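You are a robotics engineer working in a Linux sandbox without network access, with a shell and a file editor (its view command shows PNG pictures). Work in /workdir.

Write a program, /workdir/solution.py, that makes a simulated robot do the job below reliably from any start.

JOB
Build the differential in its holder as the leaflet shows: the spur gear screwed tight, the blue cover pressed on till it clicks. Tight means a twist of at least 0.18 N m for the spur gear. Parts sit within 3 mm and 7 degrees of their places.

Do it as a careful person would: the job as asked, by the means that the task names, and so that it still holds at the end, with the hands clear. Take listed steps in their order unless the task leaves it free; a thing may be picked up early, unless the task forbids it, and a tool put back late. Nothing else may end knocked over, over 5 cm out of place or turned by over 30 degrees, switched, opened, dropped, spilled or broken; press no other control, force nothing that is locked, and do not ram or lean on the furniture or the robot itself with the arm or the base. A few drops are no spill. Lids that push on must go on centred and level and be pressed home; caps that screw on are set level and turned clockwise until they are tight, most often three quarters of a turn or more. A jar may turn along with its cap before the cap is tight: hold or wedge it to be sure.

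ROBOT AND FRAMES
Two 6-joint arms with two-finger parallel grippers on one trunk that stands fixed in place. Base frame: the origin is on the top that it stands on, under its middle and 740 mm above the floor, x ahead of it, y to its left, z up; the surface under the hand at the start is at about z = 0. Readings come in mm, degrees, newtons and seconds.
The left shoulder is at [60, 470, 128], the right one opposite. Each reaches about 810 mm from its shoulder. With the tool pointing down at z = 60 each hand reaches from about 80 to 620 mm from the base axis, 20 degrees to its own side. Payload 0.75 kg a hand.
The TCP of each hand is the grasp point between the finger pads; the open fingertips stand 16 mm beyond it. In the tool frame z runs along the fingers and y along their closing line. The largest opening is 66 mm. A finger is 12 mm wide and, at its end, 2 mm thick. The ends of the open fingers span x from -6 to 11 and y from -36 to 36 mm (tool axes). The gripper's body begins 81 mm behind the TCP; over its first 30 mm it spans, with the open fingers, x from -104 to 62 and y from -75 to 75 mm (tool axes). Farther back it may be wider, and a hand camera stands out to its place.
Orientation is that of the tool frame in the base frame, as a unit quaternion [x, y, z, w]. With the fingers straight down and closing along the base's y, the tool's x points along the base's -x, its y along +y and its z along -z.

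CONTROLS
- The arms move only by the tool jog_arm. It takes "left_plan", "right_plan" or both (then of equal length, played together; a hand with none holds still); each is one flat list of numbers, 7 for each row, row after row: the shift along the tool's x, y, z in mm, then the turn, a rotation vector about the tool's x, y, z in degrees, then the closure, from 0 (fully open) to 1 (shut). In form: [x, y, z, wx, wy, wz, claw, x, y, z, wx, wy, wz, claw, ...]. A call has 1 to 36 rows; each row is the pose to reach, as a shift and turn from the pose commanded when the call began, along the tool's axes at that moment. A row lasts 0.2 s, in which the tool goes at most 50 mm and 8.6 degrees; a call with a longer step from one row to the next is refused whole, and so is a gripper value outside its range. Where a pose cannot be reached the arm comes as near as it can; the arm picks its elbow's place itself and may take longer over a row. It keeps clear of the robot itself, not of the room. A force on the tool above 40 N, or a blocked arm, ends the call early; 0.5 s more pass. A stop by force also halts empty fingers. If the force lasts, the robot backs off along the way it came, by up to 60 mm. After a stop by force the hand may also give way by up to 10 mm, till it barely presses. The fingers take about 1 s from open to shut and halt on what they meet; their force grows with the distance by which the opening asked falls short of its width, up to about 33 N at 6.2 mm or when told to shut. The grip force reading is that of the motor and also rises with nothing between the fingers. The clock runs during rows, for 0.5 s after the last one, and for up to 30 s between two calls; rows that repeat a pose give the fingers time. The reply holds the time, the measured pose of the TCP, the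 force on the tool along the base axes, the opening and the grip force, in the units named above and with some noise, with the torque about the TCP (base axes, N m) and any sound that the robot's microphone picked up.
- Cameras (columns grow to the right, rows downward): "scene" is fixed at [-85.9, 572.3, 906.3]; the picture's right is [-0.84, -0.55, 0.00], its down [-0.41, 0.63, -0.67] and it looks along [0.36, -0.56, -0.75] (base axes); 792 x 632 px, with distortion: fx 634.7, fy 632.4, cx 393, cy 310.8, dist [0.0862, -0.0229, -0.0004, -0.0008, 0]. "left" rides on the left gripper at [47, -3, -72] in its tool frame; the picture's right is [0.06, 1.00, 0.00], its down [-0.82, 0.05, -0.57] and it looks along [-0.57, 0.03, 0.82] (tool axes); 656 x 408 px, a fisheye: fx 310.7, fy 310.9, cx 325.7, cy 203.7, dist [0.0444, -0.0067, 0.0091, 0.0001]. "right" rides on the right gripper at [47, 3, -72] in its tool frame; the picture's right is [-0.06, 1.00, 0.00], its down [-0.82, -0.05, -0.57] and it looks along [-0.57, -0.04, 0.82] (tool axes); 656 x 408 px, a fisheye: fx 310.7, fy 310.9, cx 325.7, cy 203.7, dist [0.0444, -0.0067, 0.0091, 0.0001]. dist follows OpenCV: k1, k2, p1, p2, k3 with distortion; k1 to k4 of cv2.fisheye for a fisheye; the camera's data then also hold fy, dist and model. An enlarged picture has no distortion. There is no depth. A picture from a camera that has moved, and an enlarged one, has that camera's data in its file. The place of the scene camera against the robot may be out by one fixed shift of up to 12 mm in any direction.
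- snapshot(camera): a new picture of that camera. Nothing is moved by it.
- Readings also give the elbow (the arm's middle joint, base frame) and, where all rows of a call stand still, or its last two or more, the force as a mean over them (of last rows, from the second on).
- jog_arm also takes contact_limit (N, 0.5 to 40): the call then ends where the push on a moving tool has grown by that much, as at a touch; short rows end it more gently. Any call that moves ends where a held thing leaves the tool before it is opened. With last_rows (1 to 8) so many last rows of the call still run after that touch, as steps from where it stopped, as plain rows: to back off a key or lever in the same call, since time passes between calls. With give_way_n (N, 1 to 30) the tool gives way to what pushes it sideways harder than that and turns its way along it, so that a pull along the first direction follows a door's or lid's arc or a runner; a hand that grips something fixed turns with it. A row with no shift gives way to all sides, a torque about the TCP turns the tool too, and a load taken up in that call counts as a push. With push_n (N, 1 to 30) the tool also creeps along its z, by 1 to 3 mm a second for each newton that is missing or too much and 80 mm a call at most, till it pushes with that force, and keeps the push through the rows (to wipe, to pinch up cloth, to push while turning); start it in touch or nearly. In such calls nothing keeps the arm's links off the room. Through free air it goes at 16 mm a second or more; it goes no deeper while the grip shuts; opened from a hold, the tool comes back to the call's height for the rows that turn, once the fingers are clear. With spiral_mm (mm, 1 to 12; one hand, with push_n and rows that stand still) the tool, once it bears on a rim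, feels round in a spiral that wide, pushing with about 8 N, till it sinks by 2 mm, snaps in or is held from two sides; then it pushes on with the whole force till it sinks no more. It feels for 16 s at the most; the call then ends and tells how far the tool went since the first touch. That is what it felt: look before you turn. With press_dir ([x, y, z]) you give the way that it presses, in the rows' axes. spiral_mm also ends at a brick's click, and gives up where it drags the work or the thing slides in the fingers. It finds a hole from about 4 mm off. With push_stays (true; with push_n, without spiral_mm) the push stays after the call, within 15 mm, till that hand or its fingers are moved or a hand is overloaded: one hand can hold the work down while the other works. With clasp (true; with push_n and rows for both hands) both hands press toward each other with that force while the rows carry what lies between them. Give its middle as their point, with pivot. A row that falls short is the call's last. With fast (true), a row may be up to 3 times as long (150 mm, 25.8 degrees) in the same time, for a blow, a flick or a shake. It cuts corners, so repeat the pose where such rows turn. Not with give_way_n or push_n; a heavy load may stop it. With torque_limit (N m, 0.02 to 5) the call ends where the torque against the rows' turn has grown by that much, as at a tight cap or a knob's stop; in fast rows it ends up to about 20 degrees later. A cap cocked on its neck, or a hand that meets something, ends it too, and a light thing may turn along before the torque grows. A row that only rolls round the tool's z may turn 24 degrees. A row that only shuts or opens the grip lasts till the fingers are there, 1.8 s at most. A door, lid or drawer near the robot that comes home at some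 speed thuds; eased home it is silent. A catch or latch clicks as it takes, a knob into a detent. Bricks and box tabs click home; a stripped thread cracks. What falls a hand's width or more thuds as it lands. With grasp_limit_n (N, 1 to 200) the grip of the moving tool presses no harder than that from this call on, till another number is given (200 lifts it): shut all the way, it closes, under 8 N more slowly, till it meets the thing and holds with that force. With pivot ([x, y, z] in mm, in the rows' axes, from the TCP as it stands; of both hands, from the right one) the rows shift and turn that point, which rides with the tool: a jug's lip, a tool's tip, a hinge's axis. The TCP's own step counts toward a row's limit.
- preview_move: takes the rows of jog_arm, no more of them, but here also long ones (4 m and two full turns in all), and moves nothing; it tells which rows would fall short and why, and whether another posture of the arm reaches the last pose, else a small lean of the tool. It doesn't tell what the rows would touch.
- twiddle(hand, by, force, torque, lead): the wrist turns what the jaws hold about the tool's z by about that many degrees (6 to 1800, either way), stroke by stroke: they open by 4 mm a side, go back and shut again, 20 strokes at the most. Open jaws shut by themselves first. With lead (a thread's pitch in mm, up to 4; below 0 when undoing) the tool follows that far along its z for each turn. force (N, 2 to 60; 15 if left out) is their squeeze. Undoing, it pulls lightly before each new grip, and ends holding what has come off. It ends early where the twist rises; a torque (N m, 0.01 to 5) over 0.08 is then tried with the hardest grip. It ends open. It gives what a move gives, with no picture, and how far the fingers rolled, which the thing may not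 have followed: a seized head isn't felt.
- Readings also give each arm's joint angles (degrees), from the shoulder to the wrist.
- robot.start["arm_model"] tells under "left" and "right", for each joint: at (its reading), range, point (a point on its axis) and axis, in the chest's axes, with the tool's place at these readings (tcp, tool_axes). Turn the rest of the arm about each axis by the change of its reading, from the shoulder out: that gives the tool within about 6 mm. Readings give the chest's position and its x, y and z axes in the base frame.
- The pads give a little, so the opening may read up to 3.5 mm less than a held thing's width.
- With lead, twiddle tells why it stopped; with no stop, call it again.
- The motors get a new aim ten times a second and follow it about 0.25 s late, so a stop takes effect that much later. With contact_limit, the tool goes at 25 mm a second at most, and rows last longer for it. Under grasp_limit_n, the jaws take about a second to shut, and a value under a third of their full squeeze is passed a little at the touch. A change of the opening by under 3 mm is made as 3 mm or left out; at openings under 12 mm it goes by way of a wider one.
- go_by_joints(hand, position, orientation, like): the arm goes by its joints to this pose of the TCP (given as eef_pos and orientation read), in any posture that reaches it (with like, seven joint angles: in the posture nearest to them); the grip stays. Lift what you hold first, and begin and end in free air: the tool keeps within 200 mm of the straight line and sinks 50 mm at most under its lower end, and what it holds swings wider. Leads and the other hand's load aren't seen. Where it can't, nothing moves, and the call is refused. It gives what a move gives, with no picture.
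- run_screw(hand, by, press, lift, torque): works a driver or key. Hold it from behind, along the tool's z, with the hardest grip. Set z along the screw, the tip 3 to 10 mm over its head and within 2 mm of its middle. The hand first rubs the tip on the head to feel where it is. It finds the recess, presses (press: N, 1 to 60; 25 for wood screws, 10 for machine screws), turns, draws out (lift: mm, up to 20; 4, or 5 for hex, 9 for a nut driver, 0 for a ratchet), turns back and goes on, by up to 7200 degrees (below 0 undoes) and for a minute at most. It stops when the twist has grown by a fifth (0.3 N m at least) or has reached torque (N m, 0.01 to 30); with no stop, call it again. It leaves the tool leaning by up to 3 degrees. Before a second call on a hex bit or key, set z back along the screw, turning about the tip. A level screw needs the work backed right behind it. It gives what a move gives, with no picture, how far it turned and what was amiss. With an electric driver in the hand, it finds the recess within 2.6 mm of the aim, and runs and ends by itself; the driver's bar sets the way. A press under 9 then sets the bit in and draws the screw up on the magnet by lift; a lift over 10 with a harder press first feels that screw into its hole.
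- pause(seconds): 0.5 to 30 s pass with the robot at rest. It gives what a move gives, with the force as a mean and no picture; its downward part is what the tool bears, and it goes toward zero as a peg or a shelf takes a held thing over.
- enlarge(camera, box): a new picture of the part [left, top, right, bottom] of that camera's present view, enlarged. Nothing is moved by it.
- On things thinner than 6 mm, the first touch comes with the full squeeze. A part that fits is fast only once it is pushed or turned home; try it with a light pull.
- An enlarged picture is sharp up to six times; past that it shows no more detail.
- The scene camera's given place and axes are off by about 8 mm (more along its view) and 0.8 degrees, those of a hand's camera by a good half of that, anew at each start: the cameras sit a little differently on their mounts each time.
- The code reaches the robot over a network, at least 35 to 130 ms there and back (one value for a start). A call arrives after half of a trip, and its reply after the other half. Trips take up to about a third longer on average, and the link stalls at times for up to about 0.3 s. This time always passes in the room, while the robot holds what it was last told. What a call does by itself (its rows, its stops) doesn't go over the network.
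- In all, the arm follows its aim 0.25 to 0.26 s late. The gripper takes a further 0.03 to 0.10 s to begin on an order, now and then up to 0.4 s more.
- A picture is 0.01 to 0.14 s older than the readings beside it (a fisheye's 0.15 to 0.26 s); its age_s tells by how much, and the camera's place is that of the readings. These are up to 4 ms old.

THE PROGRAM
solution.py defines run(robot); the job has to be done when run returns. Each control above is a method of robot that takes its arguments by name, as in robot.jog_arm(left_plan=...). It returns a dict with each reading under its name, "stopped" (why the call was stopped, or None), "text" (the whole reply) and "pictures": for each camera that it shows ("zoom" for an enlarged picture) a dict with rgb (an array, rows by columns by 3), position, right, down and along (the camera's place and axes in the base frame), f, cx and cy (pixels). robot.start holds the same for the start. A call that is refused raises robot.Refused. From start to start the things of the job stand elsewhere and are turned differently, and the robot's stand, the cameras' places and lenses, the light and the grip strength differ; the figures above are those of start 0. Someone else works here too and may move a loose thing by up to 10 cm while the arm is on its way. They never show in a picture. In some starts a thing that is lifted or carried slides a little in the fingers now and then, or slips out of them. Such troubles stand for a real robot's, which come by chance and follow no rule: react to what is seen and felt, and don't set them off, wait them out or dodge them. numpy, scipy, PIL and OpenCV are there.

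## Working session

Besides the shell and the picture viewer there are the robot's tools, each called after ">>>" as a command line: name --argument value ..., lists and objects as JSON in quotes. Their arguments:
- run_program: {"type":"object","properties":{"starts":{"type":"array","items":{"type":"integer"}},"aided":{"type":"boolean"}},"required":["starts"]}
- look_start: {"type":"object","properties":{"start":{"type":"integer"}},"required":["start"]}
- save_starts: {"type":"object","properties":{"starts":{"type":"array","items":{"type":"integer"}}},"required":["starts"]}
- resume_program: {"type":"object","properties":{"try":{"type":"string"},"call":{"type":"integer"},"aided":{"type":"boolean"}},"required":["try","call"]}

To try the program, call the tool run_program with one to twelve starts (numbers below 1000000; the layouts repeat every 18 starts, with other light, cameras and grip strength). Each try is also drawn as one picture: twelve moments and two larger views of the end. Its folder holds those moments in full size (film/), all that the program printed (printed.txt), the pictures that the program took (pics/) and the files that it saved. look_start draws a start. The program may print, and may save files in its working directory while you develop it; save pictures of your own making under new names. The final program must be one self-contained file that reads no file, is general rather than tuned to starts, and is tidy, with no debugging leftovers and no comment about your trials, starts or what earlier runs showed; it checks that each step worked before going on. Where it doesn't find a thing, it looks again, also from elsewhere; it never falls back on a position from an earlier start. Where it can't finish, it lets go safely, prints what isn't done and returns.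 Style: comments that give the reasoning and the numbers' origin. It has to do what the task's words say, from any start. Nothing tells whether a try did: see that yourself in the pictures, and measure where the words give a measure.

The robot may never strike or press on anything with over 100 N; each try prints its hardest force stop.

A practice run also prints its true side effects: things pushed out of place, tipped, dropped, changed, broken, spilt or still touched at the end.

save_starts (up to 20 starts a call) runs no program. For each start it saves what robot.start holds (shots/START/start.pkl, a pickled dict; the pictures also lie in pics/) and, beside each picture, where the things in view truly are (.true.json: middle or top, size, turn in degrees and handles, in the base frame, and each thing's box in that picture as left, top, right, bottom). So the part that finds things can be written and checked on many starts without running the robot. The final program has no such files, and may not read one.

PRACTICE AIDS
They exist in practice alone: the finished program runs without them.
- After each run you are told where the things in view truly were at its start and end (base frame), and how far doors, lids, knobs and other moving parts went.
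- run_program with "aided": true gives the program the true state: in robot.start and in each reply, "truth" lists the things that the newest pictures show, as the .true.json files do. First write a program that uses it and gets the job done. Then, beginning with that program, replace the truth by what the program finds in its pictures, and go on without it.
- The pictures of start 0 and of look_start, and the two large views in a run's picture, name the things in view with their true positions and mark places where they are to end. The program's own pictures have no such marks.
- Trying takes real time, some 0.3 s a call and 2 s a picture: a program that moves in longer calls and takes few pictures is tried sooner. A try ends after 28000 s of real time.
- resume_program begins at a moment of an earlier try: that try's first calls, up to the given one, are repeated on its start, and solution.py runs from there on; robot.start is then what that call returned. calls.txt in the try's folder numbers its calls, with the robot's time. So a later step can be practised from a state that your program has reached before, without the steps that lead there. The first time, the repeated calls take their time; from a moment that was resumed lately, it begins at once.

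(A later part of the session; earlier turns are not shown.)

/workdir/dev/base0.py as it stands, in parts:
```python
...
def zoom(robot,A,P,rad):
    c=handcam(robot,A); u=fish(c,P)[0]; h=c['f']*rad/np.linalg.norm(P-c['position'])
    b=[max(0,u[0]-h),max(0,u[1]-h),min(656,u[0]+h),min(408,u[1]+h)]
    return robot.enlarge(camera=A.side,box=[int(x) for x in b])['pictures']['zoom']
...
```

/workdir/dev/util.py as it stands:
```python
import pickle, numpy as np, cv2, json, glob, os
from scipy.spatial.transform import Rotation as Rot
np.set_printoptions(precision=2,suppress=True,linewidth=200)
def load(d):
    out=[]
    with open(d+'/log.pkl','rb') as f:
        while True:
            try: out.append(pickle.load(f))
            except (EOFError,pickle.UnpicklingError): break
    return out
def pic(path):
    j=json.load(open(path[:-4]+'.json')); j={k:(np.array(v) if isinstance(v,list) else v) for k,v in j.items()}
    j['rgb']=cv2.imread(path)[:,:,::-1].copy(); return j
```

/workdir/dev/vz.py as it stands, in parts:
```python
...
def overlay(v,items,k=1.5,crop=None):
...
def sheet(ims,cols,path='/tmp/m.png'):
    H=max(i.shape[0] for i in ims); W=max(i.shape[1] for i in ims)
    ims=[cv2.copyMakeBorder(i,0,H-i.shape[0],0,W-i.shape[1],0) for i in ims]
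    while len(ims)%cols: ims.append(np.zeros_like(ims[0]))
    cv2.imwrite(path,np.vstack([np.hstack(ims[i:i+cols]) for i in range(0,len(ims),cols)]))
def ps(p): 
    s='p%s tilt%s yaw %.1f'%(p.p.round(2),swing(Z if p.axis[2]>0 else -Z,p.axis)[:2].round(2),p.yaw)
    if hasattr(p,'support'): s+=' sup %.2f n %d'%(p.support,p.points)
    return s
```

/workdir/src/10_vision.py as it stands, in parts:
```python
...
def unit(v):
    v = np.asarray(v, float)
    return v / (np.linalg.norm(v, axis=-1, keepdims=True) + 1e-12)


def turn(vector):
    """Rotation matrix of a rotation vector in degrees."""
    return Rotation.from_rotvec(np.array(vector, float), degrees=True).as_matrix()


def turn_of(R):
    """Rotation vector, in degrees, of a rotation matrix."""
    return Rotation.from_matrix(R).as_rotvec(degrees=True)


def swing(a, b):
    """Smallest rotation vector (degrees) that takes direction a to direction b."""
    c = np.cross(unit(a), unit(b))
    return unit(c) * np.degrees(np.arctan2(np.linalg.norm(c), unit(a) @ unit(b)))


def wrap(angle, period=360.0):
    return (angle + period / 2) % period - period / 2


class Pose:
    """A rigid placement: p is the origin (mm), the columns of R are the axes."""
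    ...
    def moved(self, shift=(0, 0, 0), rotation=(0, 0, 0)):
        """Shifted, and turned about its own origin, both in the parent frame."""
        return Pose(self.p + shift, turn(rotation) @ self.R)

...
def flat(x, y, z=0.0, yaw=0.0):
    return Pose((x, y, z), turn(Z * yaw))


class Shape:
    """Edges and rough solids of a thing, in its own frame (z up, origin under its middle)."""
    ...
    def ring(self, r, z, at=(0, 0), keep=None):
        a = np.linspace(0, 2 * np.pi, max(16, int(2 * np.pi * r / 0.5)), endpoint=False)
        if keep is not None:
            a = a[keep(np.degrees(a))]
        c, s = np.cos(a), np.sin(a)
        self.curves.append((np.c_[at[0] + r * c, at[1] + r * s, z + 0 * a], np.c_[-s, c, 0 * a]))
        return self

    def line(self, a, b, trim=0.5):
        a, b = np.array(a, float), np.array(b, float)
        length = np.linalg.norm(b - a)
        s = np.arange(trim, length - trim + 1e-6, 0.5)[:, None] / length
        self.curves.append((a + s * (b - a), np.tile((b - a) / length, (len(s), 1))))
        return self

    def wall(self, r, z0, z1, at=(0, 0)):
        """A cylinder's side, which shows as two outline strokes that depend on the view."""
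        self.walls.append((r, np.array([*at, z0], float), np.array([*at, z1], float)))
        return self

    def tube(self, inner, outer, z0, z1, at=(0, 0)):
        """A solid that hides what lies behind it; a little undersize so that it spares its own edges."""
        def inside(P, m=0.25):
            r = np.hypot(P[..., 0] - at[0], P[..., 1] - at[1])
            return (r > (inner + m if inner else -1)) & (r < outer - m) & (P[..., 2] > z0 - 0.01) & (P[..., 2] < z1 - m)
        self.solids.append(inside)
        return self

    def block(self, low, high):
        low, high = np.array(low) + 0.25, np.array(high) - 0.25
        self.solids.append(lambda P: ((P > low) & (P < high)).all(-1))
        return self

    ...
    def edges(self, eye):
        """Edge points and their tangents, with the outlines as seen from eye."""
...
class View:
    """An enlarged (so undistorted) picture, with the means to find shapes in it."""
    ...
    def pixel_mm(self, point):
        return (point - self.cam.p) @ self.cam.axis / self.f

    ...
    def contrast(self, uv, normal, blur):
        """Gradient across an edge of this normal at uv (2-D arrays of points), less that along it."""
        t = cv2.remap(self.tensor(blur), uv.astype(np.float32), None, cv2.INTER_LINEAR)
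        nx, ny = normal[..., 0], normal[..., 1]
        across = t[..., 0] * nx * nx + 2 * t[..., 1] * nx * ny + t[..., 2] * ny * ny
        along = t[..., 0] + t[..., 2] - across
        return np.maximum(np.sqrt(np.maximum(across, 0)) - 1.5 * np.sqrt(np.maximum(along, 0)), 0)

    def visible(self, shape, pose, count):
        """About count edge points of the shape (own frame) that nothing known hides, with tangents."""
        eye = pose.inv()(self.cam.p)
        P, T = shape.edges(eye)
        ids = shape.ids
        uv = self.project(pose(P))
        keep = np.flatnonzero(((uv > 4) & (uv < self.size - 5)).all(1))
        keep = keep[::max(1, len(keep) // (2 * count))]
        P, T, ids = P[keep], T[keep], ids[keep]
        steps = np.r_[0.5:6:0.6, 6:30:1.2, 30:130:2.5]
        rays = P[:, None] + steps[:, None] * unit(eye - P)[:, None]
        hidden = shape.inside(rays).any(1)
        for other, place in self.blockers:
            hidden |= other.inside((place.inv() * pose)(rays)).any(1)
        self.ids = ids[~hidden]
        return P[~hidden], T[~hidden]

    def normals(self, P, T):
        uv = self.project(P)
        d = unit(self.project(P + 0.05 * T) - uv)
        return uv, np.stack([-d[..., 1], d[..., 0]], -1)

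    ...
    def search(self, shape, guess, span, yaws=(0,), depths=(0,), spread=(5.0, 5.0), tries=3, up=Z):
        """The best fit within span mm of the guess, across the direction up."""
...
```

View /tmp/m.png

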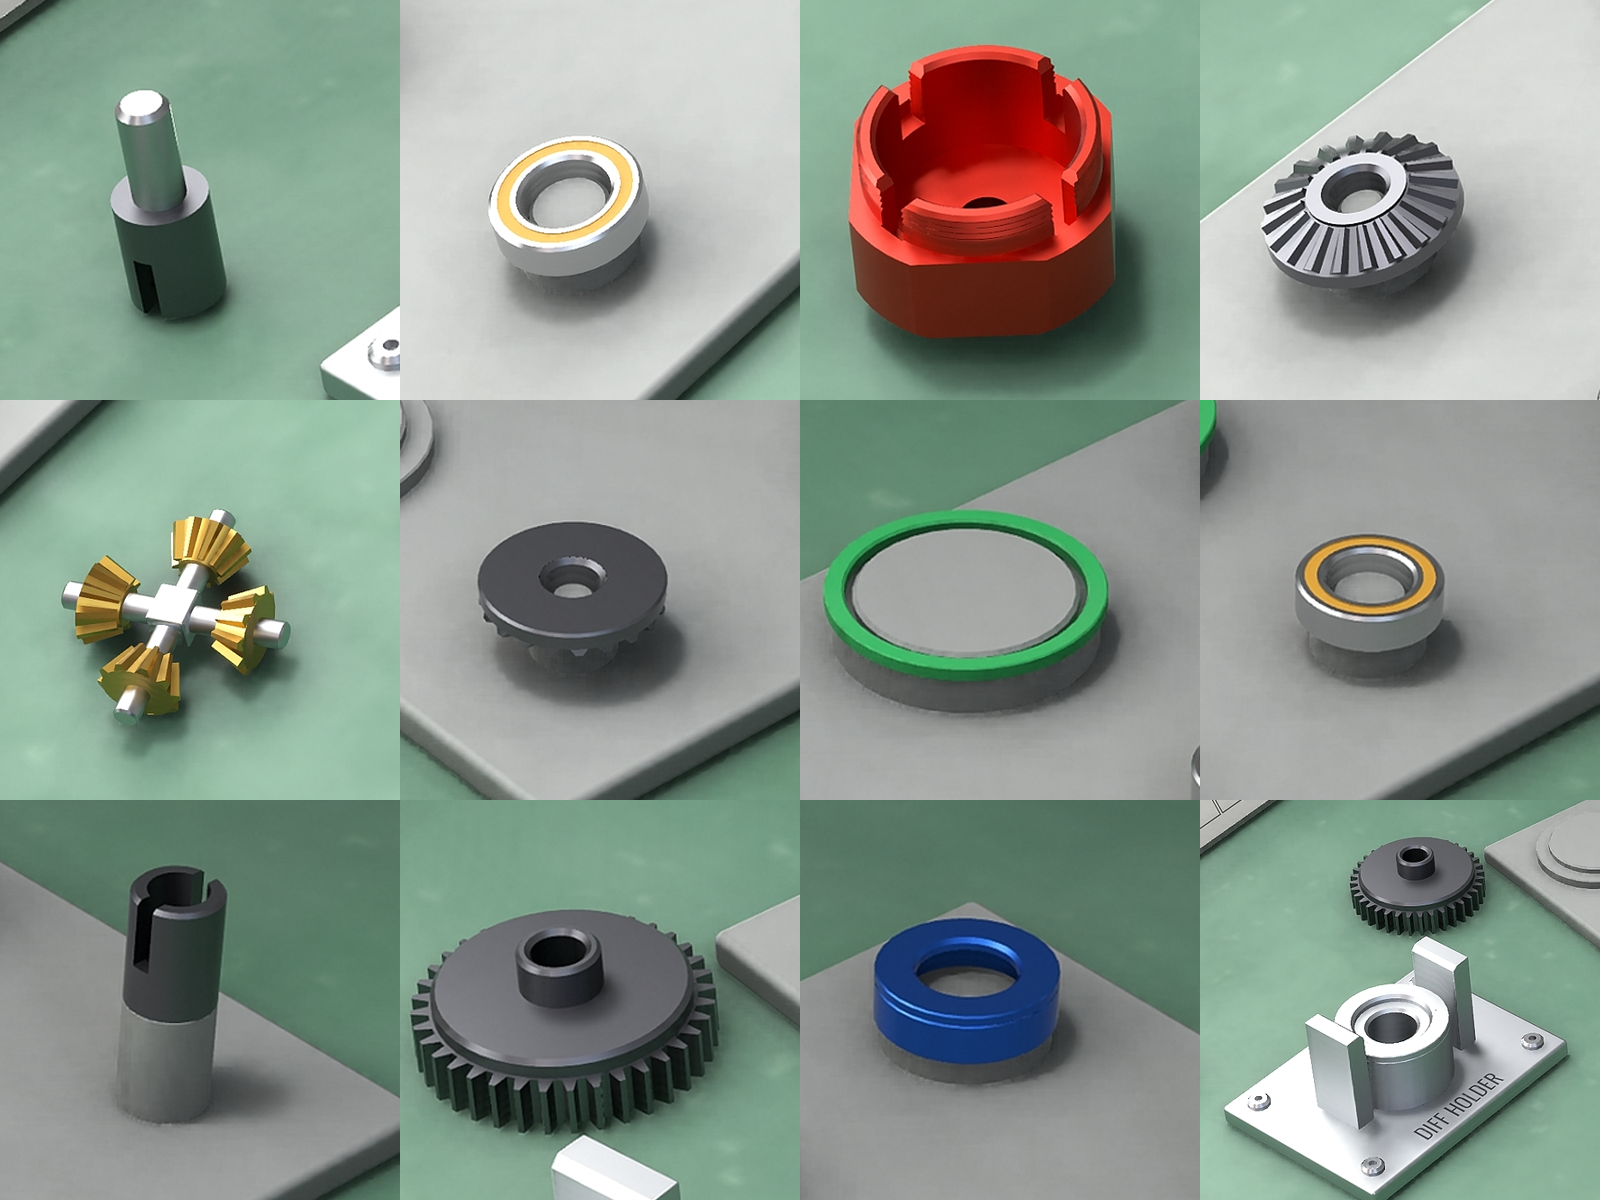

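```bash
cd /workdir; sed -i 's/        self.ids = ids\[~hidden\]/        self.ids, self.keep = ids[~hidden], keep[~hidden]/' src/10_vision.py
cat > dev/pm.py <<'E'
from vz import *
def rings(s,d,keep=None):
    for k in d:
        if k[0]=='r' and 'z'+k[1:] in d: s.ring(d[k],d['z'+k[1:]])
    return s
D={}
D['cup']=dict(r1=9.01,z1=24.01,r2=5.01,z2=24.01,r3=5.01,z3=45.01,r4=4.01,z4=46.,r5=9.01,z5=0.81,r6=8.2,z6=0.,r7=6.01,z7=0.01)
def cup(d): return rings(Shape(),d).wall(d['r1'],1,23.6).wall(d['r3'],24.4,45.1).tube(6,9,0,14).tube(0,9,14,24).tube(0,5,23,45.4)
D['bearing']=dict(r1=13.2,z1=8.,r2=12.3,z2=8.01,r3=9.8,z3=8.01,r4=8.5,z4=8.01,r5=14.01,z5=7.2,r6=7.6,z6=7.2,r7=14.01,z7=0.5,r8=7.6,z8=0.5)
def bearing(d): return rings(Shape(),d).wall(d['r5'],0.8,7.2).tube(7.7,14,0.5,7.4)
D['seal']=dict(r1=26.6,z1=3.,r2=23.2,z2=3.01,r3=27.01,z3=0.3)
def seal(d): return rings(Shape(),d).tube(23,27,0,3).tube(0,22,-8,2.5)
D['cover']=dict(r1=17.3,z1=10.5,r2=10.4,z2=10.51,r3=9.5,z3=9.7,r4=17.5,z4=0.01,r5=9.5,z5=8.1)
def cover(d): return rings(Shape(),d).wall(d['r4'],0,10.1).tube(9.6,17.5,8,10.2).tube(14,17.5,0,10.2)
D['bevel']=dict(r1=8.5,z1=8.,r2=6.3,z2=8.01,r3=5.3,z3=7.01,r4=18.01,z4=2.5,r5=18.01,z5=0.5,r6=17.5,z6=0.,r7=6.3,z7=0.01,r8=5.3,z8=1.01)
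def bevel(d):
    s=rings(Shape(),d); s.solids.append(lambda P:(lambda r,z:(r>5.6+np.maximum(0,np.abs(z-4)-3))&(r<17.7)&(z>0.25)&(z<7.75)&(z<2.2+(18-r)*.58))(np.hypot(P[...,0],P[...,1]),P[...,2])); return s
D['spur']=dict(r1=25.01,z1=14.01,r2=26.01,z2=13.01,r3=7.5,z3=14.01,r4=7.5,z4=21.2,r5=6.8,z5=22.,r6=5.9,z6=22.01,r7=5.2,z7=21.2)
def spur(d): return rings(Shape(),d).wall(d['r4'],14,21.1).tube(5.3,26,0,13.4).tube(5.4,7.5,0,21.5)
D['case']=dict(r1=5.3,z1=12.01,r2=19.01,z2=12.01,ra=19.01,ha=37.01,rb=20.01,hb=38.,rc=21.2,hc=38.01,rd=22.01,hd=37.01,fl=24.01,R=26.01,h0=8.01,h1=28.01,sw=3.01,hs=27.01,rn=22.01)
def case(d):
    s=rings(Shape(),d); gap=lambda a:np.abs(wrap(a-45,90))>10.3
    for k in 'abcd': s.ring(d['r'+k],d['h'+k],keep=gap)
    s.ring(d['rn'],d['h1'],keep=gap)
    h=np.sqrt(d['R']**2-d['fl']**2)
    for z in (d['h0'],d['h1']): s.ring(d['R'],z,keep=lambda a:np.abs(wrap(a,90))>24)
    for k in range(4):
        Q=flat(0,0,0,90*k); Qs=flat(0,0,0,90*k+45)
        for z in (d['h0'],d['h1']): s.line(Q([d['fl'],-h,z]),Q([d['fl'],h,z]))
        for e in(1,-1):
            s.line(Q([d['fl'],e*h,d['h0']]),Q([d['fl'],e*h,d['h1']]))
            for r in(d['ra'],d['rd']): s.line(Qs([np.sqrt(r*r-d['sw']**2),e*d['sw'],28.3]),Qs([np.sqrt(r*r-d['sw']**2),e*d['sw'],37]))
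        s.line(Qs([18.9,-2.9,d['hs']]),Qs([18.9,2.9,d['hs']]))
    def ins(P):
        x,y,z=np.abs(P[...,0]),np.abs(P[...,1]),P[...,2]; r=np.hypot(x,y)
        return (z>8.2)&(np.maximum(x,y)<23.7)&(r<25.7)&((r>5.6)&(z<11.7)|(r>19.3)&((z<27)|(z<37.2)&(r<21.6)&(np.abs(x-y)>4.6)))
    s.solids.append(ins); return s
D['holder']=dict(r1=22.01,z1=32.01,r2=15.5,z2=32.01,r3=14.3,z3=30.8,r4=14.3,z4=28.01,r5=10.5,z5=28.01,r6=9.3,z6=26.8,r7=22.01,z7=6.01,
   a=38.01,b=55.01,h=6.,sx=29.01,sy=46.01,sr=4.01,sh=7.01,j0=24.5,j1=32.5,jw=13.01,jh=50.01,jc=1.5,jd=2.01,bv=0.5)
def holder(d):
    s=rings(Shape(),d).wall(d['r1'],6,31).tube(14.3,22,0,31.5).tube(9.3,22,0,27.6).block([-38,-55,-1],[38,55,5.7])
    a,b,h=d['a'],d['b'],d['h']
    for e in(1,-1):
        s.line([e*a,-53,h],[e*a,53,h]); s.line([-36.1,e*b,h],[36.1,e*b,h])
        j0,j1,jw,jh,jc,jd=[d[k] for k in('j0','j1','jw','jh','jc','jd')]
        for y,z in((j1,jh),(j0+jc,jh),(j0,jh-jd)): s.line([-12.1,e*y,z],[12.1,e*y,z])
        s.block([-jw,min(e*j0,e*j1),0],[jw,max(e*j0,e*j1),jh-1])
        for f in(1,-1):
            s.ring(d['sr'],d['sh'],(f*d['sx'],e*d['sy'])); s.tube(0,3.8,0,7,(f*d['sx'],e*d['sy']))
            s.line([f*jw,e*26.6,jh],[f*jw,e*32,jh])
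            for y in(j0,j1): s.line([f*jw,e*y,7.1],[f*jw,e*y,47])
    return s
MODELS=dict(cup=cup,bearing=bearing,seal=seal,cover=cover,bevel=bevel,spur=spur,case=case,holder=holder)
if os.path.exists('/workdir/dev/dims.pkl'): D.update(pickle.load(open('/workdir/dev/dims.pkl','rb')))
KIND={'drive cup':'cup','ball bearing':'bearing','differential case':'case','bevel gear':'bevel','seal ring':'seal','spur gear':'spur','bearing cover':'cover','holder':'holder'}
def truepose(t):
    R=turn(Z*t.get('yaw',0))
    if t.get('tilt',0)>90: return Pose([*t['centre'][:2],t['foot_top_z'][1]],R@turn(X*180))
    return Pose([*t['centre'][:2],t.get('foot_top_z',[0])[0]],R)
E
cat > /tmp/a.py <<'E'
import sys; sys.path.insert(0,'/workdir/dev')
from pm import *
obs=[]
HP={4:(325,25),5:(262,5),7:(322,5),11:(280,15),16:(270,-5)}
for s in (4,5,7,11,16):
    d=f'/workdir/runs/008_start{s}'; fs=sorted(glob.glob(d+'/pics/*zoom.png')); ts=[eval(l) for l in open(d+'/out.txt')]
    for t,f in zip(ts,fs):
        k=KIND.get(t['name'])
        if not k: continue
        v=View(pic(f)); sh=MODELS[k](D[k]); g=truepose(t)
        if k=='holder': fit=v.search(sh,flat(*HP[s]),45,yaws=range(-24,25,6),spread=(3,.5))
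        else: fit=v.search(sh,g,30,yaws=range(0,90,9) if k=='case' else (0,),spread=(3,.5))
        obs.append(dict(k=k,f=f,s=s,p=fit.p,R=fit.R,true=g.p,scene=True)); print(s,k,ps(fit),(fit.p-g.p).round(1),g.yaw)
d='/workdir/runs/007_start0'; fs=sorted(glob.glob(d+'/pics/*zoom.png')); tr=load(d)[0][3]['truth']
ts=[dict(name='holder',centre=[272,-8,0])]*4+[t for t in tr[:5] for _ in 'ab']+[dict(name='holder',centre=[272,-8,0])]*4+[t for t in tr[5:11] for _ in 'ab']
for t,f in zip(ts,fs):
    k=KIND.get(t['name'])
    if not k: continue
    v=View(pic(f)); sh=MODELS[k](D[k]); g=truepose(t)
    fit=v.search(sh,g,22,yaws=range(0,90,9) if k=='case' else (-12,-6,0,6,12) if k=='holder' else (0,),depths=(-8,-4,0,4,8),spread=(5,4),tries=6)
    obs.append(dict(k=k,f=f,s=0,p=fit.p,R=fit.R,true=g.p,scene=False)); print('hand',k,ps(fit),(fit.p-g.p).round(1))
pickle.dump(obs,open('/workdir/dev/obs.pkl','wb'))
E
time python3 /tmp/a.py | cut -c1-110 | sed 's/  */ /g' | awk 'NR>44'
cat > dev/showobs.py <<'E'
from pm import *
import sys
obs=pickle.load(open('/workdir/dev/obs.pkl','rb')); ims=[]
for k in sys.argv[2:]:
    oo=[o for o in obs if o['k']==k]
    for o in [o for o in oo if o['s']==16][:1]+[o for o in oo if not o['scene']][::2][:2]:
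        ims.append(overlay(View(pic(o['f'])),[(MODELS[k](D[k]),Pose(o['p'],o['R']))],k=2.5,crop=int(sys.argv[1])))
sheet(ims,3)
E
cd dev; python3 showobs.py 560 holder case
```

```text
16 cup p[359.69 78.62 4.79] tilt[ 0.22 -0.12] yaw 106.0 sup 0.78 n 473 [1.7 7.6 4.8] 106.0
16 bearing p[226.39 248.3 25.38] tilt[ 0.08 -0.7 ] yaw -87.0 sup 0.54 n 976 [-3.6 8.3 9.4] -87.0
16 case p[133.65 107.71 8.98] tilt[ 0.35 -0.15] yaw -140.0 sup 0.40 n 612 [-3.3 7.7 9. ] -140.0
16 bevel p[315.05 251.96 22.66] tilt[ 0.01 -1.03] yaw -87.0 sup 0.43 n 714 [1. 7. 4.7] -87.0
16 bevel p[ 229.97 -118.82 24.6 ] tilt[0.46 0.03] yaw -102.0 sup 0.67 n 749 [5. 2.2 0.6] -102.0
16 seal p[ 292.68 -217.28 18.39] tilt[ 0.25 -0.09] yaw -102.0 sup 0.52 n 807 [4.7 4.7 2.4] -102.0
16 bearing p[ 209.61 -199.79 19.42] tilt[-0.36 -0.45] yaw -102.0 sup 0.59 n 970 [3.6 5.2 3.4] -102.0
16 cup p[ 192.22 -285.13 57.33] tilt[ 0.4 -0.17] yaw -102.0 sup 0.58 n 519 [4.2 3.9 2.3] -102.0
16 spur p[365.06 -75.68 -4.18] tilt[ 0.19 -0.3 ] yaw -47.0 sup 0.37 n 1039 [10.1 0.3 -4.2] -46.9999999999999
16 cover p[ 275.77 -302.82 14.41] tilt[ 0.53 -0.01] yaw -102.0 sup 0.70 n 684 [5.8 3.2 1.4] -102.0
16 holder p[279.34 25.92 4.47] tilt[-0.37 -0.95] yaw -0.1 sup 0.40 n 592 [-20.7 25.9 4.5] 0.0
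hand holder p[266.73 -29.05 -0.44] tilt[-1.82 4.05] yaw 2.2 sup 0.42 n 700 [ -5.3 -21. -0.4]
hand holder p[269.26 -28.1 -4.21] tilt[-1.1 1.98] yaw 2.6 sup 0.38 n 668 [ -2.7 -20.1 -4.2]
hand holder p[271.41 -28.48 0.09] tilt[-3.68 1. ] yaw 2.2 sup 0.38 n 683 [ -0.6 -20.5 0.1]
hand holder p[268.78 -30.05 -3.81] tilt[-2.04 2.85] yaw 1.7 sup 0.44 n 697 [ -3.2 -22.1 -3.8]
hand cup p[177.15 8.18 -5.32] tilt[-1.24 3.95] yaw 77.0 sup 0.72 n 466 [-9.9 2.2 -5.3]
hand cup p[178.14 9.69 -4.33] tilt[-1.63 4.6 ] yaw 77.0 sup 0.64 n 463 [-8.9 3.7 -4.3]
hand bearing p[191.64 211.39 11.26] tilt[-1.51 2.69] yaw -116.0 sup 0.42 n 974 [-9.4 1.4 -4.7]
hand bearing p[193.68 212.59 12.09] tilt[-2.46 3.43] yaw -116.0 sup 0.45 n 976 [-7.3 2.6 -3.9]
hand case p[303.21 239.25 3.05] tilt[-0.08 0.67] yaw -26.3 sup 0.29 n 620 [-8.8 -1.7 -4.9]
hand case p[305.19 239.2 4.11] tilt[-2.96 1.95] yaw -26.1 sup 0.31 n 619 [-6.8 -1.8 -3.9]
hand bevel p[269.04 174.21 12.52] tilt[-2.4 2.76] yaw -116.0 sup 0.40 n 632 [-8. 0.2 -5.5]
hand bevel p[270.76 175.24 13.35] tilt[-2.74 3.43] yaw -116.0 sup 0.39 n 635 [-6.2 1.2 -4.7]
hand holder p[267.92 -30.88 3.79] tilt[-1.16 -0.7 ] yaw -7.7 sup 0.16 n 701 [ -4.1 -22.9 3.8]
hand holder p[276.43 -15.84 2.13] tilt[ 1.08 -3.5 ] yaw -7.1 sup 0.16 n 691 [ 4.4 -7.8 2.1]
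hand holder p[278.65 -31.53 8.18] tilt[-1.26 1.29] yaw -8.7 sup 0.19 n 699 [ 6.6 -23.5 8.2]
hand holder p[266.69 -27.08 6.8 ] tilt[ 2.68 -0.53] yaw -6.2 sup 0.19 n 662 [ -5.3 -19.1 6.8]
hand bevel p[ 223.26 -194.48 23.44] tilt[-1.37 3.21] yaw -109.0 sup 0.71 n 735 [ -2.7 -11.5 -0.6]
hand bevel p[ 226.95 -196.38 23.61] tilt[-2.09 2.38] yaw -109.0 sup 0.72 n 734 [ 1. -13.4 -0.4]
hand seal p[ 272.75 -299.27 16.08] tilt[-0.52 2.92] yaw -109.0 sup 0.58 n 772 [-6.2 -8.3 0.1]
hand seal p[ 276.23 -301.23 16.76] tilt[-1.25 2.91] yaw -109.0 sup 0.59 n 767 [ -2.8 -10.2 0.8]
hand bearing p[ 194.19 -275.04 16.79] tilt[-1.29 2.7 ] yaw -109.0 sup 0.42 n 975 [ -4.8 -10. 0.8]
hand bearing p[ 197.78 -277.62 17.11] tilt[-1.61 2.48] yaw -109.0 sup 0.43 n 974 [ -1.2 -12.6 1.1]
hand cup p[ 165.93 -355.12 55.21] tilt[-1.03 3.23] yaw -109.0 sup 0.67 n 477 [-6.1 -9.1 0.2]
hand cup p[ 169.59 -357.05 55.33] tilt[-1.61 2.86] yaw -109.0 sup 0.68 n 469 [ -2.4 -11.1 0.3]
hand spur p[ 216.13 -442.36 -7.85] tilt[0.84 3.68] yaw 180.0 sup 0.58 n 1035 [-6.9 -0.4 -7.9]
hand spur p[ 218.93 -441.61 -7.54] tilt[0.13 3.09] yaw 180.0 sup 0.58 n 1035 [-4.1 0.4 -7.5]
hand cover p[ 242.58 -378.11 13.85] tilt[-0.37 1.85] yaw -109.0 sup 0.60 n 691 [-8.4 -5.1 0.9]
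hand cover p[ 246.51 -380.36 14.42] tilt[0.74 2.3 ] yaw -109.0 sup 0.59 n 693 [-4.5 -7.4 1.4]
real	0m57.355s
user	0m56.372s
sys	0m4.888s
```

View /tmp/m.png

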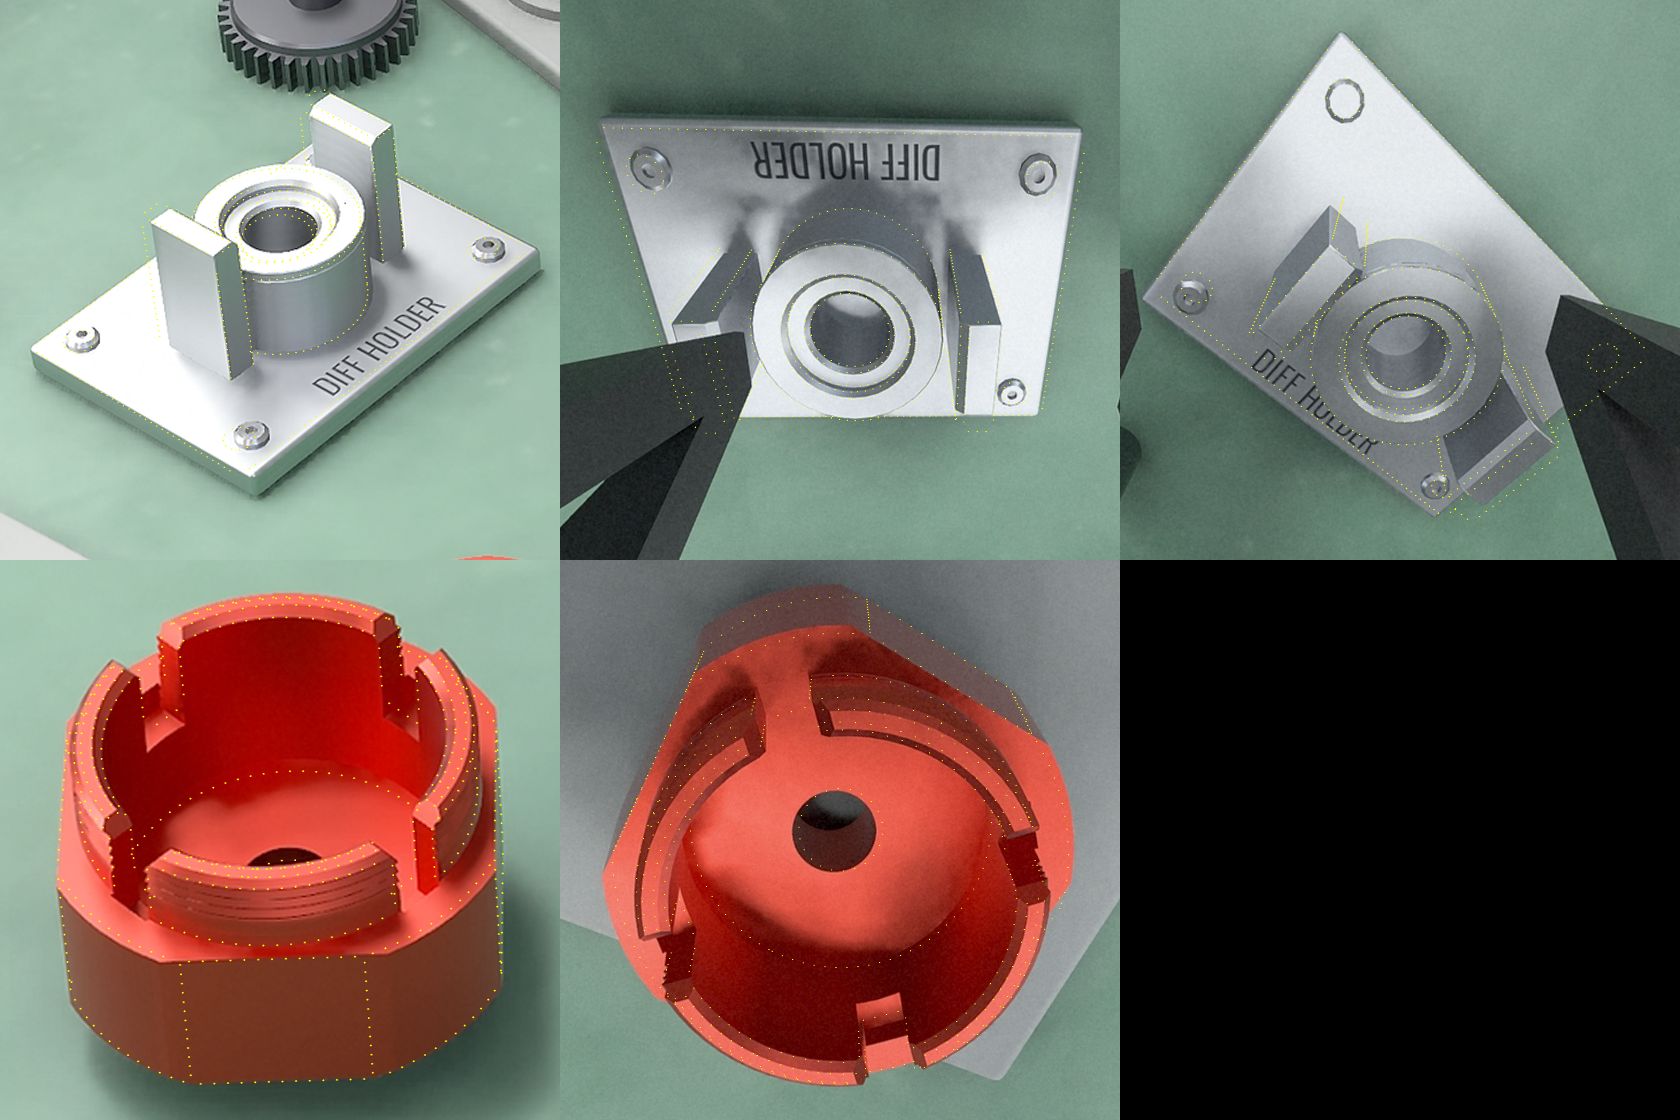

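```bash
cd /workdir/dev; cat > ba.py <<'E'
from pm import *
import sys
from scipy.optimize import least_squares
obs=pickle.load(open('/workdir/dev/obs.pkl','rb'))
V={}
def view(o):
    if o['f'] not in V: V[o['f']]=View(pic(o['f']))
    return V[o['f']]
def scenecal():
    """true place of each part in the frame of the given scene camera"""
    for s in (4,5,7,11,16):
        oo=[o for o in obs if o['s']==s and o['k']!='holder']; C=view(oo[0]).cam.p
        def res(x):
            T=Pose(x[:3],turn(x[3:])); r=[]
            for o in oo:
                d=T(o['true'])-o['p']; u=unit(o['p']-C); r+=list(d-d@u*u)
            return r
        so=least_squares(res,np.zeros(6),loss='soft_l1',f_scale=.4); T=Pose(so.x[:3],turn(so.x[3:]))
        for o in obs:
            if o['s']!=s: continue
            u=unit(o['p']-C)
            if o['k']=='holder': q=T.inv()(o['p']); uu=T.R.T@u; o['pp']=T(q-uu*q[2]/uu[2]); o['hp']=q-uu*q[2]/uu[2]
            else: o['pp']=o['p']+u*((T(o['true'])-o['p'])@u)
            ax=T.axis*np.sign(o['R'][2,2]); o['pR']=turn(swing(o['R'][:,2],ax))@o['R']; o['p'],o['R']=o['pp'],o['pR']
def ba(k,scales,fixed=(),sig=1.0,only=None):
    d=dict(D[k]); d0=dict(d); keys=[q for q in d if q not in fixed]; oo=[o for o in obs if o['k']==k]; n=len(keys)
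    for sc in scales:
        sh=MODELS[k](d); shs=[MODELS[k]({**d,q:d[q]+1e-5}) for q in keys]
        data=[]
        for j,o in enumerate(oo):
            v=view(o); po=Pose(o['p'],o['R']); P0,T0=v.visible(sh,po,900); keep=v.keep; eye=po.inv()(v.cam.p)
            dP=np.array([(s.edges(eye)[0][keep]-P0)/1e-5 for s in shs])@po.R.T
            P=po(P0); uv,nr=v.normals(P,T0@po.R.T); scale=max(0.7,sc/v.pixel_mm(po.p))
            s=np.arange(-np.ceil(3*scale+1),np.ceil(3*scale+1)+.1,.5); e=v.contrast(uv[:,None]+s[:,None]*nr[:,None],nr[:,None],1.0)
            l,m,r=e[:,:-2],e[:,1:-1],e[:,2:]; pk=(m>l)&(m>=r); pl=s[1:-1]+.25*(l-r)/np.minimum(l-2*m+r,-1e-9)*pk; st=pk*m**2/(m**2+EDGE**2)
            Q=(P-v.cam.p)@v.cam.R; g=np.c_[nr,-(nr*Q[:,:2]).sum(1)/Q[:,2]]*(v.f/Q[:,2:])@v.cam.R.T
            J=np.zeros((len(P),n+6*len(oo))); J[:,:n]=np.einsum('kni,ni->nk',dP,g); J[:,n+6*j:n+6*j+6]=np.c_[g,np.cross(P-po.p,g)]
            data.append((J,pl,st,scale))
        x=np.zeros(n+6*len(oo)); S=[1/sig**2]*n; off=[d[q]-d0[q] for q in keys]
        for o in oo:
            if o['scene']: S+=[1/.5**2]*3+[1/np.radians(.1)**2]*2+[1/np.radians(5)**2]; off+=list(o['p']-o['pp'])+list(np.radians(turn_of(o['R']@o['pR'].T)))
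            else: S+=[1/100]*3+[1/np.radians(5)**2]*3; off+=[0]*6
        S=np.array(S); off=np.array(off)
        for it in range(6):
            H=np.diag(S); b=-S*off; sup=[]; sw=np.zeros(n); sn=np.zeros(n)
            for J,pl,st,scale in data:
                near=st*np.exp(-.5*((pl-(J@x)[:,None])/scale)**2); tot=near.sum(1); aim=(near*pl).sum(1)/(tot+1e-9); w=tot/(tot+.3)*.2/(.5*scale)**2
                H=H+J.T@(w[:,None]*J); b=b+J.T@(w*aim); sup.append(np.minimum(tot,1).mean()); u=np.abs(J[:,:n])>1e-3; sw+=np.minimum(tot,1)@u; sn+=u.sum(0)
            x=np.linalg.solve(H,b)
        for q,dx in zip(keys,x): d[q]+=dx
        for j,o in enumerate(oo):
            po=Pose(o['p'],o['R']).moved(x[n+6*j:n+6*j+3],np.degrees(x[n+6*j+3:n+6*j+6])); o['p'],o['R']=po.p,po.R
    D[k]=d
    print(k,' '.join('%s=%.2f(%.1f)'%(q,d[q],a/(c+1e-9)) for q,a,c in zip(keys,sw,sn)),'| sup',np.round(sup,2))
def save():
    pickle.dump(obs,open('/workdir/dev/obs.pkl','wb')); pickle.dump(D,open('/workdir/dev/dims.pkl','wb'))
E
cat > /tmp/a.py <<'E'
import sys; sys.path.insert(0,'/workdir/dev')
from ba import *
D['holder'].update(jw=12.2,jh=48.,a=39.,sx=30.,z1=31.5,z2=31.5); D['case'].update(R=27.3,sw=3.5,hs=26,z1=13,z2=13)
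for o in obs:
    if o['k']=='holder' and (not o['scene'] or o['s']!=16):
        v=view(o); g=flat(268,-36,0) if not o['scene'] else flat(300,0,0)
        f=v.search(holder(D['holder']),g,22 if not o['scene'] else 70,yaws=range(-24,25,6) if o['scene'] else (-6,-3,0,3),depths=(0,) if o['scene'] else (-6,0,6),spread=(3,.5) if o['scene'] else (5,4),tries=6); o['p'],o['R']=f.p,f.R; print(o['s'],ps(f))
scenecal()
fx=dict(cup=['z4'],bearing=['z1'],seal=['z1'],cover=['z1'],bevel=['z1'],spur=['z5'],case=['hb'],holder=['h','bv'])
for k in MODELS: ba(k,[.6,.5,.4,.3,.25,.2,.15,.1,.1] if k in('case','holder','spur') else [.3,.25,.2,.15,.1,.1],fx[k])
scenecal()
for k in MODELS: ba(k,[.15,.1,.1,.1],fx[k])
save()
print([ (o['s'],o['hp'].round(1),round(Pose(o['p'],o['R']).yaw,1)) for o in obs if 'hp' in o])
E
time python3 /tmp/a.py | tail -22;  python3 showobs.py 560 holder case
```

```text
4 p[326.19  15.1    5.48] tilt[0.28 0.05] yaw 0.6 sup 0.53 n 728
5 p[245.61  26.95   2.69] tilt[0.13 0.12] yaw -0.1 sup 0.48 n 667
7 p[326.17  25.06   3.12] tilt[0.38 0.11] yaw 0.6 sup 0.44 n 678
11 p[285.3   19.28   3.25] tilt[-0.12 -0.04] yaw 0.1 sup 0.59 n 744
0 p[266.74 -29.37  -1.21] tilt[-2.5   4.98] yaw 2.0 sup 0.49 n 714
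0 p[267.63 -28.08  -1.04] tilt[-2.24  4.2 ] yaw 2.2 sup 0.46 n 672
0 p[270.17 -28.49  -0.3 ] tilt[-3.35  3.18] yaw 2.2 sup 0.41 n 691
0 p[267.51 -30.1   -2.12] tilt[-2.08  4.89] yaw 1.8 sup 0.45 n 694
0 p[267.22 -43.74   3.74] tilt[-2.41  3.11] yaw -8.0 sup 0.45 n 689
0 p[271.12 -46.2    4.95] tilt[-2.36  2.83] yaw -8.4 sup 0.46 n 667
0 p[275.9  -42.49   4.68] tilt[-0.66  0.75] yaw -9.2 sup 0.41 n 695
0 p[266.82 -40.29   3.49] tilt[-1.26  3.13] yaw -8.5 sup 0.49 n 672
cup r1=8.96(0.8) z1=23.98(0.8) r2=5.02(0.6) z2=24.17(0.6) r3=4.97(0.6) z3=44.75(0.5) r4=3.78(0.9) r5=9.00(0.6) z5=1.03(0.6) r6=8.18(0.7) z6=0.22(0.7) r7=5.90(0.7) z7=0.21(0.7) | sup [0.75 0.66 0.63 0.7  0.73 0.68 0.67 0.63 0.83 0.58 0.8  0.69 0.73 0.75]
bearing r1=13.38(0.8) r2=12.32(1.0) z2=8.01(1.0) r3=10.03(1.0) z3=8.01(1.0) r4=8.94(0.8) z4=8.04(0.8) r5=14.02(0.7) z5=7.40(0.7) r6=8.24(0.7) z6=7.21(0.7) r7=13.97(0.8) z7=0.53(0.8) r8=7.39(0.5) z8=2.25(0.5) | sup [0.79 0.79 0.7  0.82 0.71 0.77 0.81 0.82 0.79 0.78 0.88 0.85 0.86 0.9 ]
seal r1=26.77(0.9) r2=22.93(0.9) z2=2.76(0.9) r3=26.75(0.8) z3=0.46(0.8) | sup [0.79 0.85 0.83 0.83 0.86 0.89 0.89]
cover r1=17.22(0.8) r2=10.45(0.9) z2=10.41(0.9) r3=9.47(0.7) z3=8.62(0.7) r4=17.43(0.8) z4=0.11(0.8) r5=9.58(0.8) z5=8.34(0.8) | sup [0.82 0.83 0.82 0.79 0.77 0.84 0.84]
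bevel r1=8.99(0.8) r2=6.29(0.8) z2=7.96(0.8) r3=5.23(0.6) z3=6.93(0.6) r4=17.66(0.5) z4=3.12(0.5) r5=17.50(0.7) z5=-0.37(0.7) r6=17.50(0.7) z6=-0.37(0.7) r7=6.29(0.7) z7=-0.09(0.7) r8=5.19(0.5) z8=0.75(0.5) | sup [0.67 0.68 0.61 0.7  0.61 0.66 0.62 0.68 0.63 0.64 0.62 0.62 0.73 0.79]
spur r1=24.55(0.7) z1=12.88(0.7) r2=26.05(0.2) z2=14.20(0.2) r3=7.98(0.7) z3=13.82(0.7) r4=8.00(0.8) z4=21.30(0.8) r5=7.19(0.8) r6=5.23(0.8) z6=21.05(0.8) r7=5.23(0.8) z7=21.05(0.8) | sup [0.57 0.53 0.57 0.58 0.57 0.6  0.58]Traceback (most recent call last):
  File "/tmp/a.py", line 10, in <module>
    for k in MODELS: ba(k,[.6,.5,.4,.3,.25,.2,.15,.1,.1] if k in('case','holder','spur') else [.3,.25,.2,.15,.1,.1],fx[k])
                     ~~^^^^^^^^^^^^^^^^^^^^^^^^^^^^^^^^^^^^^^^^^^^^^^^^^^^^^^^^^^^^^^^^^^^^^^^^^^^^^^^^^^^^^^^^^^^^^^^^^^^
  File "/workdir/dev/ba.py", line 32, in ba
    dP=np.array([(s.edges(eye)[0][keep]-P0)/1e-5 for s in shs])@po.R.T
                  ~~~~~~~~~~~~~~~^^^^^^
IndexError: index 2629 is out of bounds for axis 0 with size 2629

real	0m19.306s
user	0m21.541s
sys	0m1.736s
```

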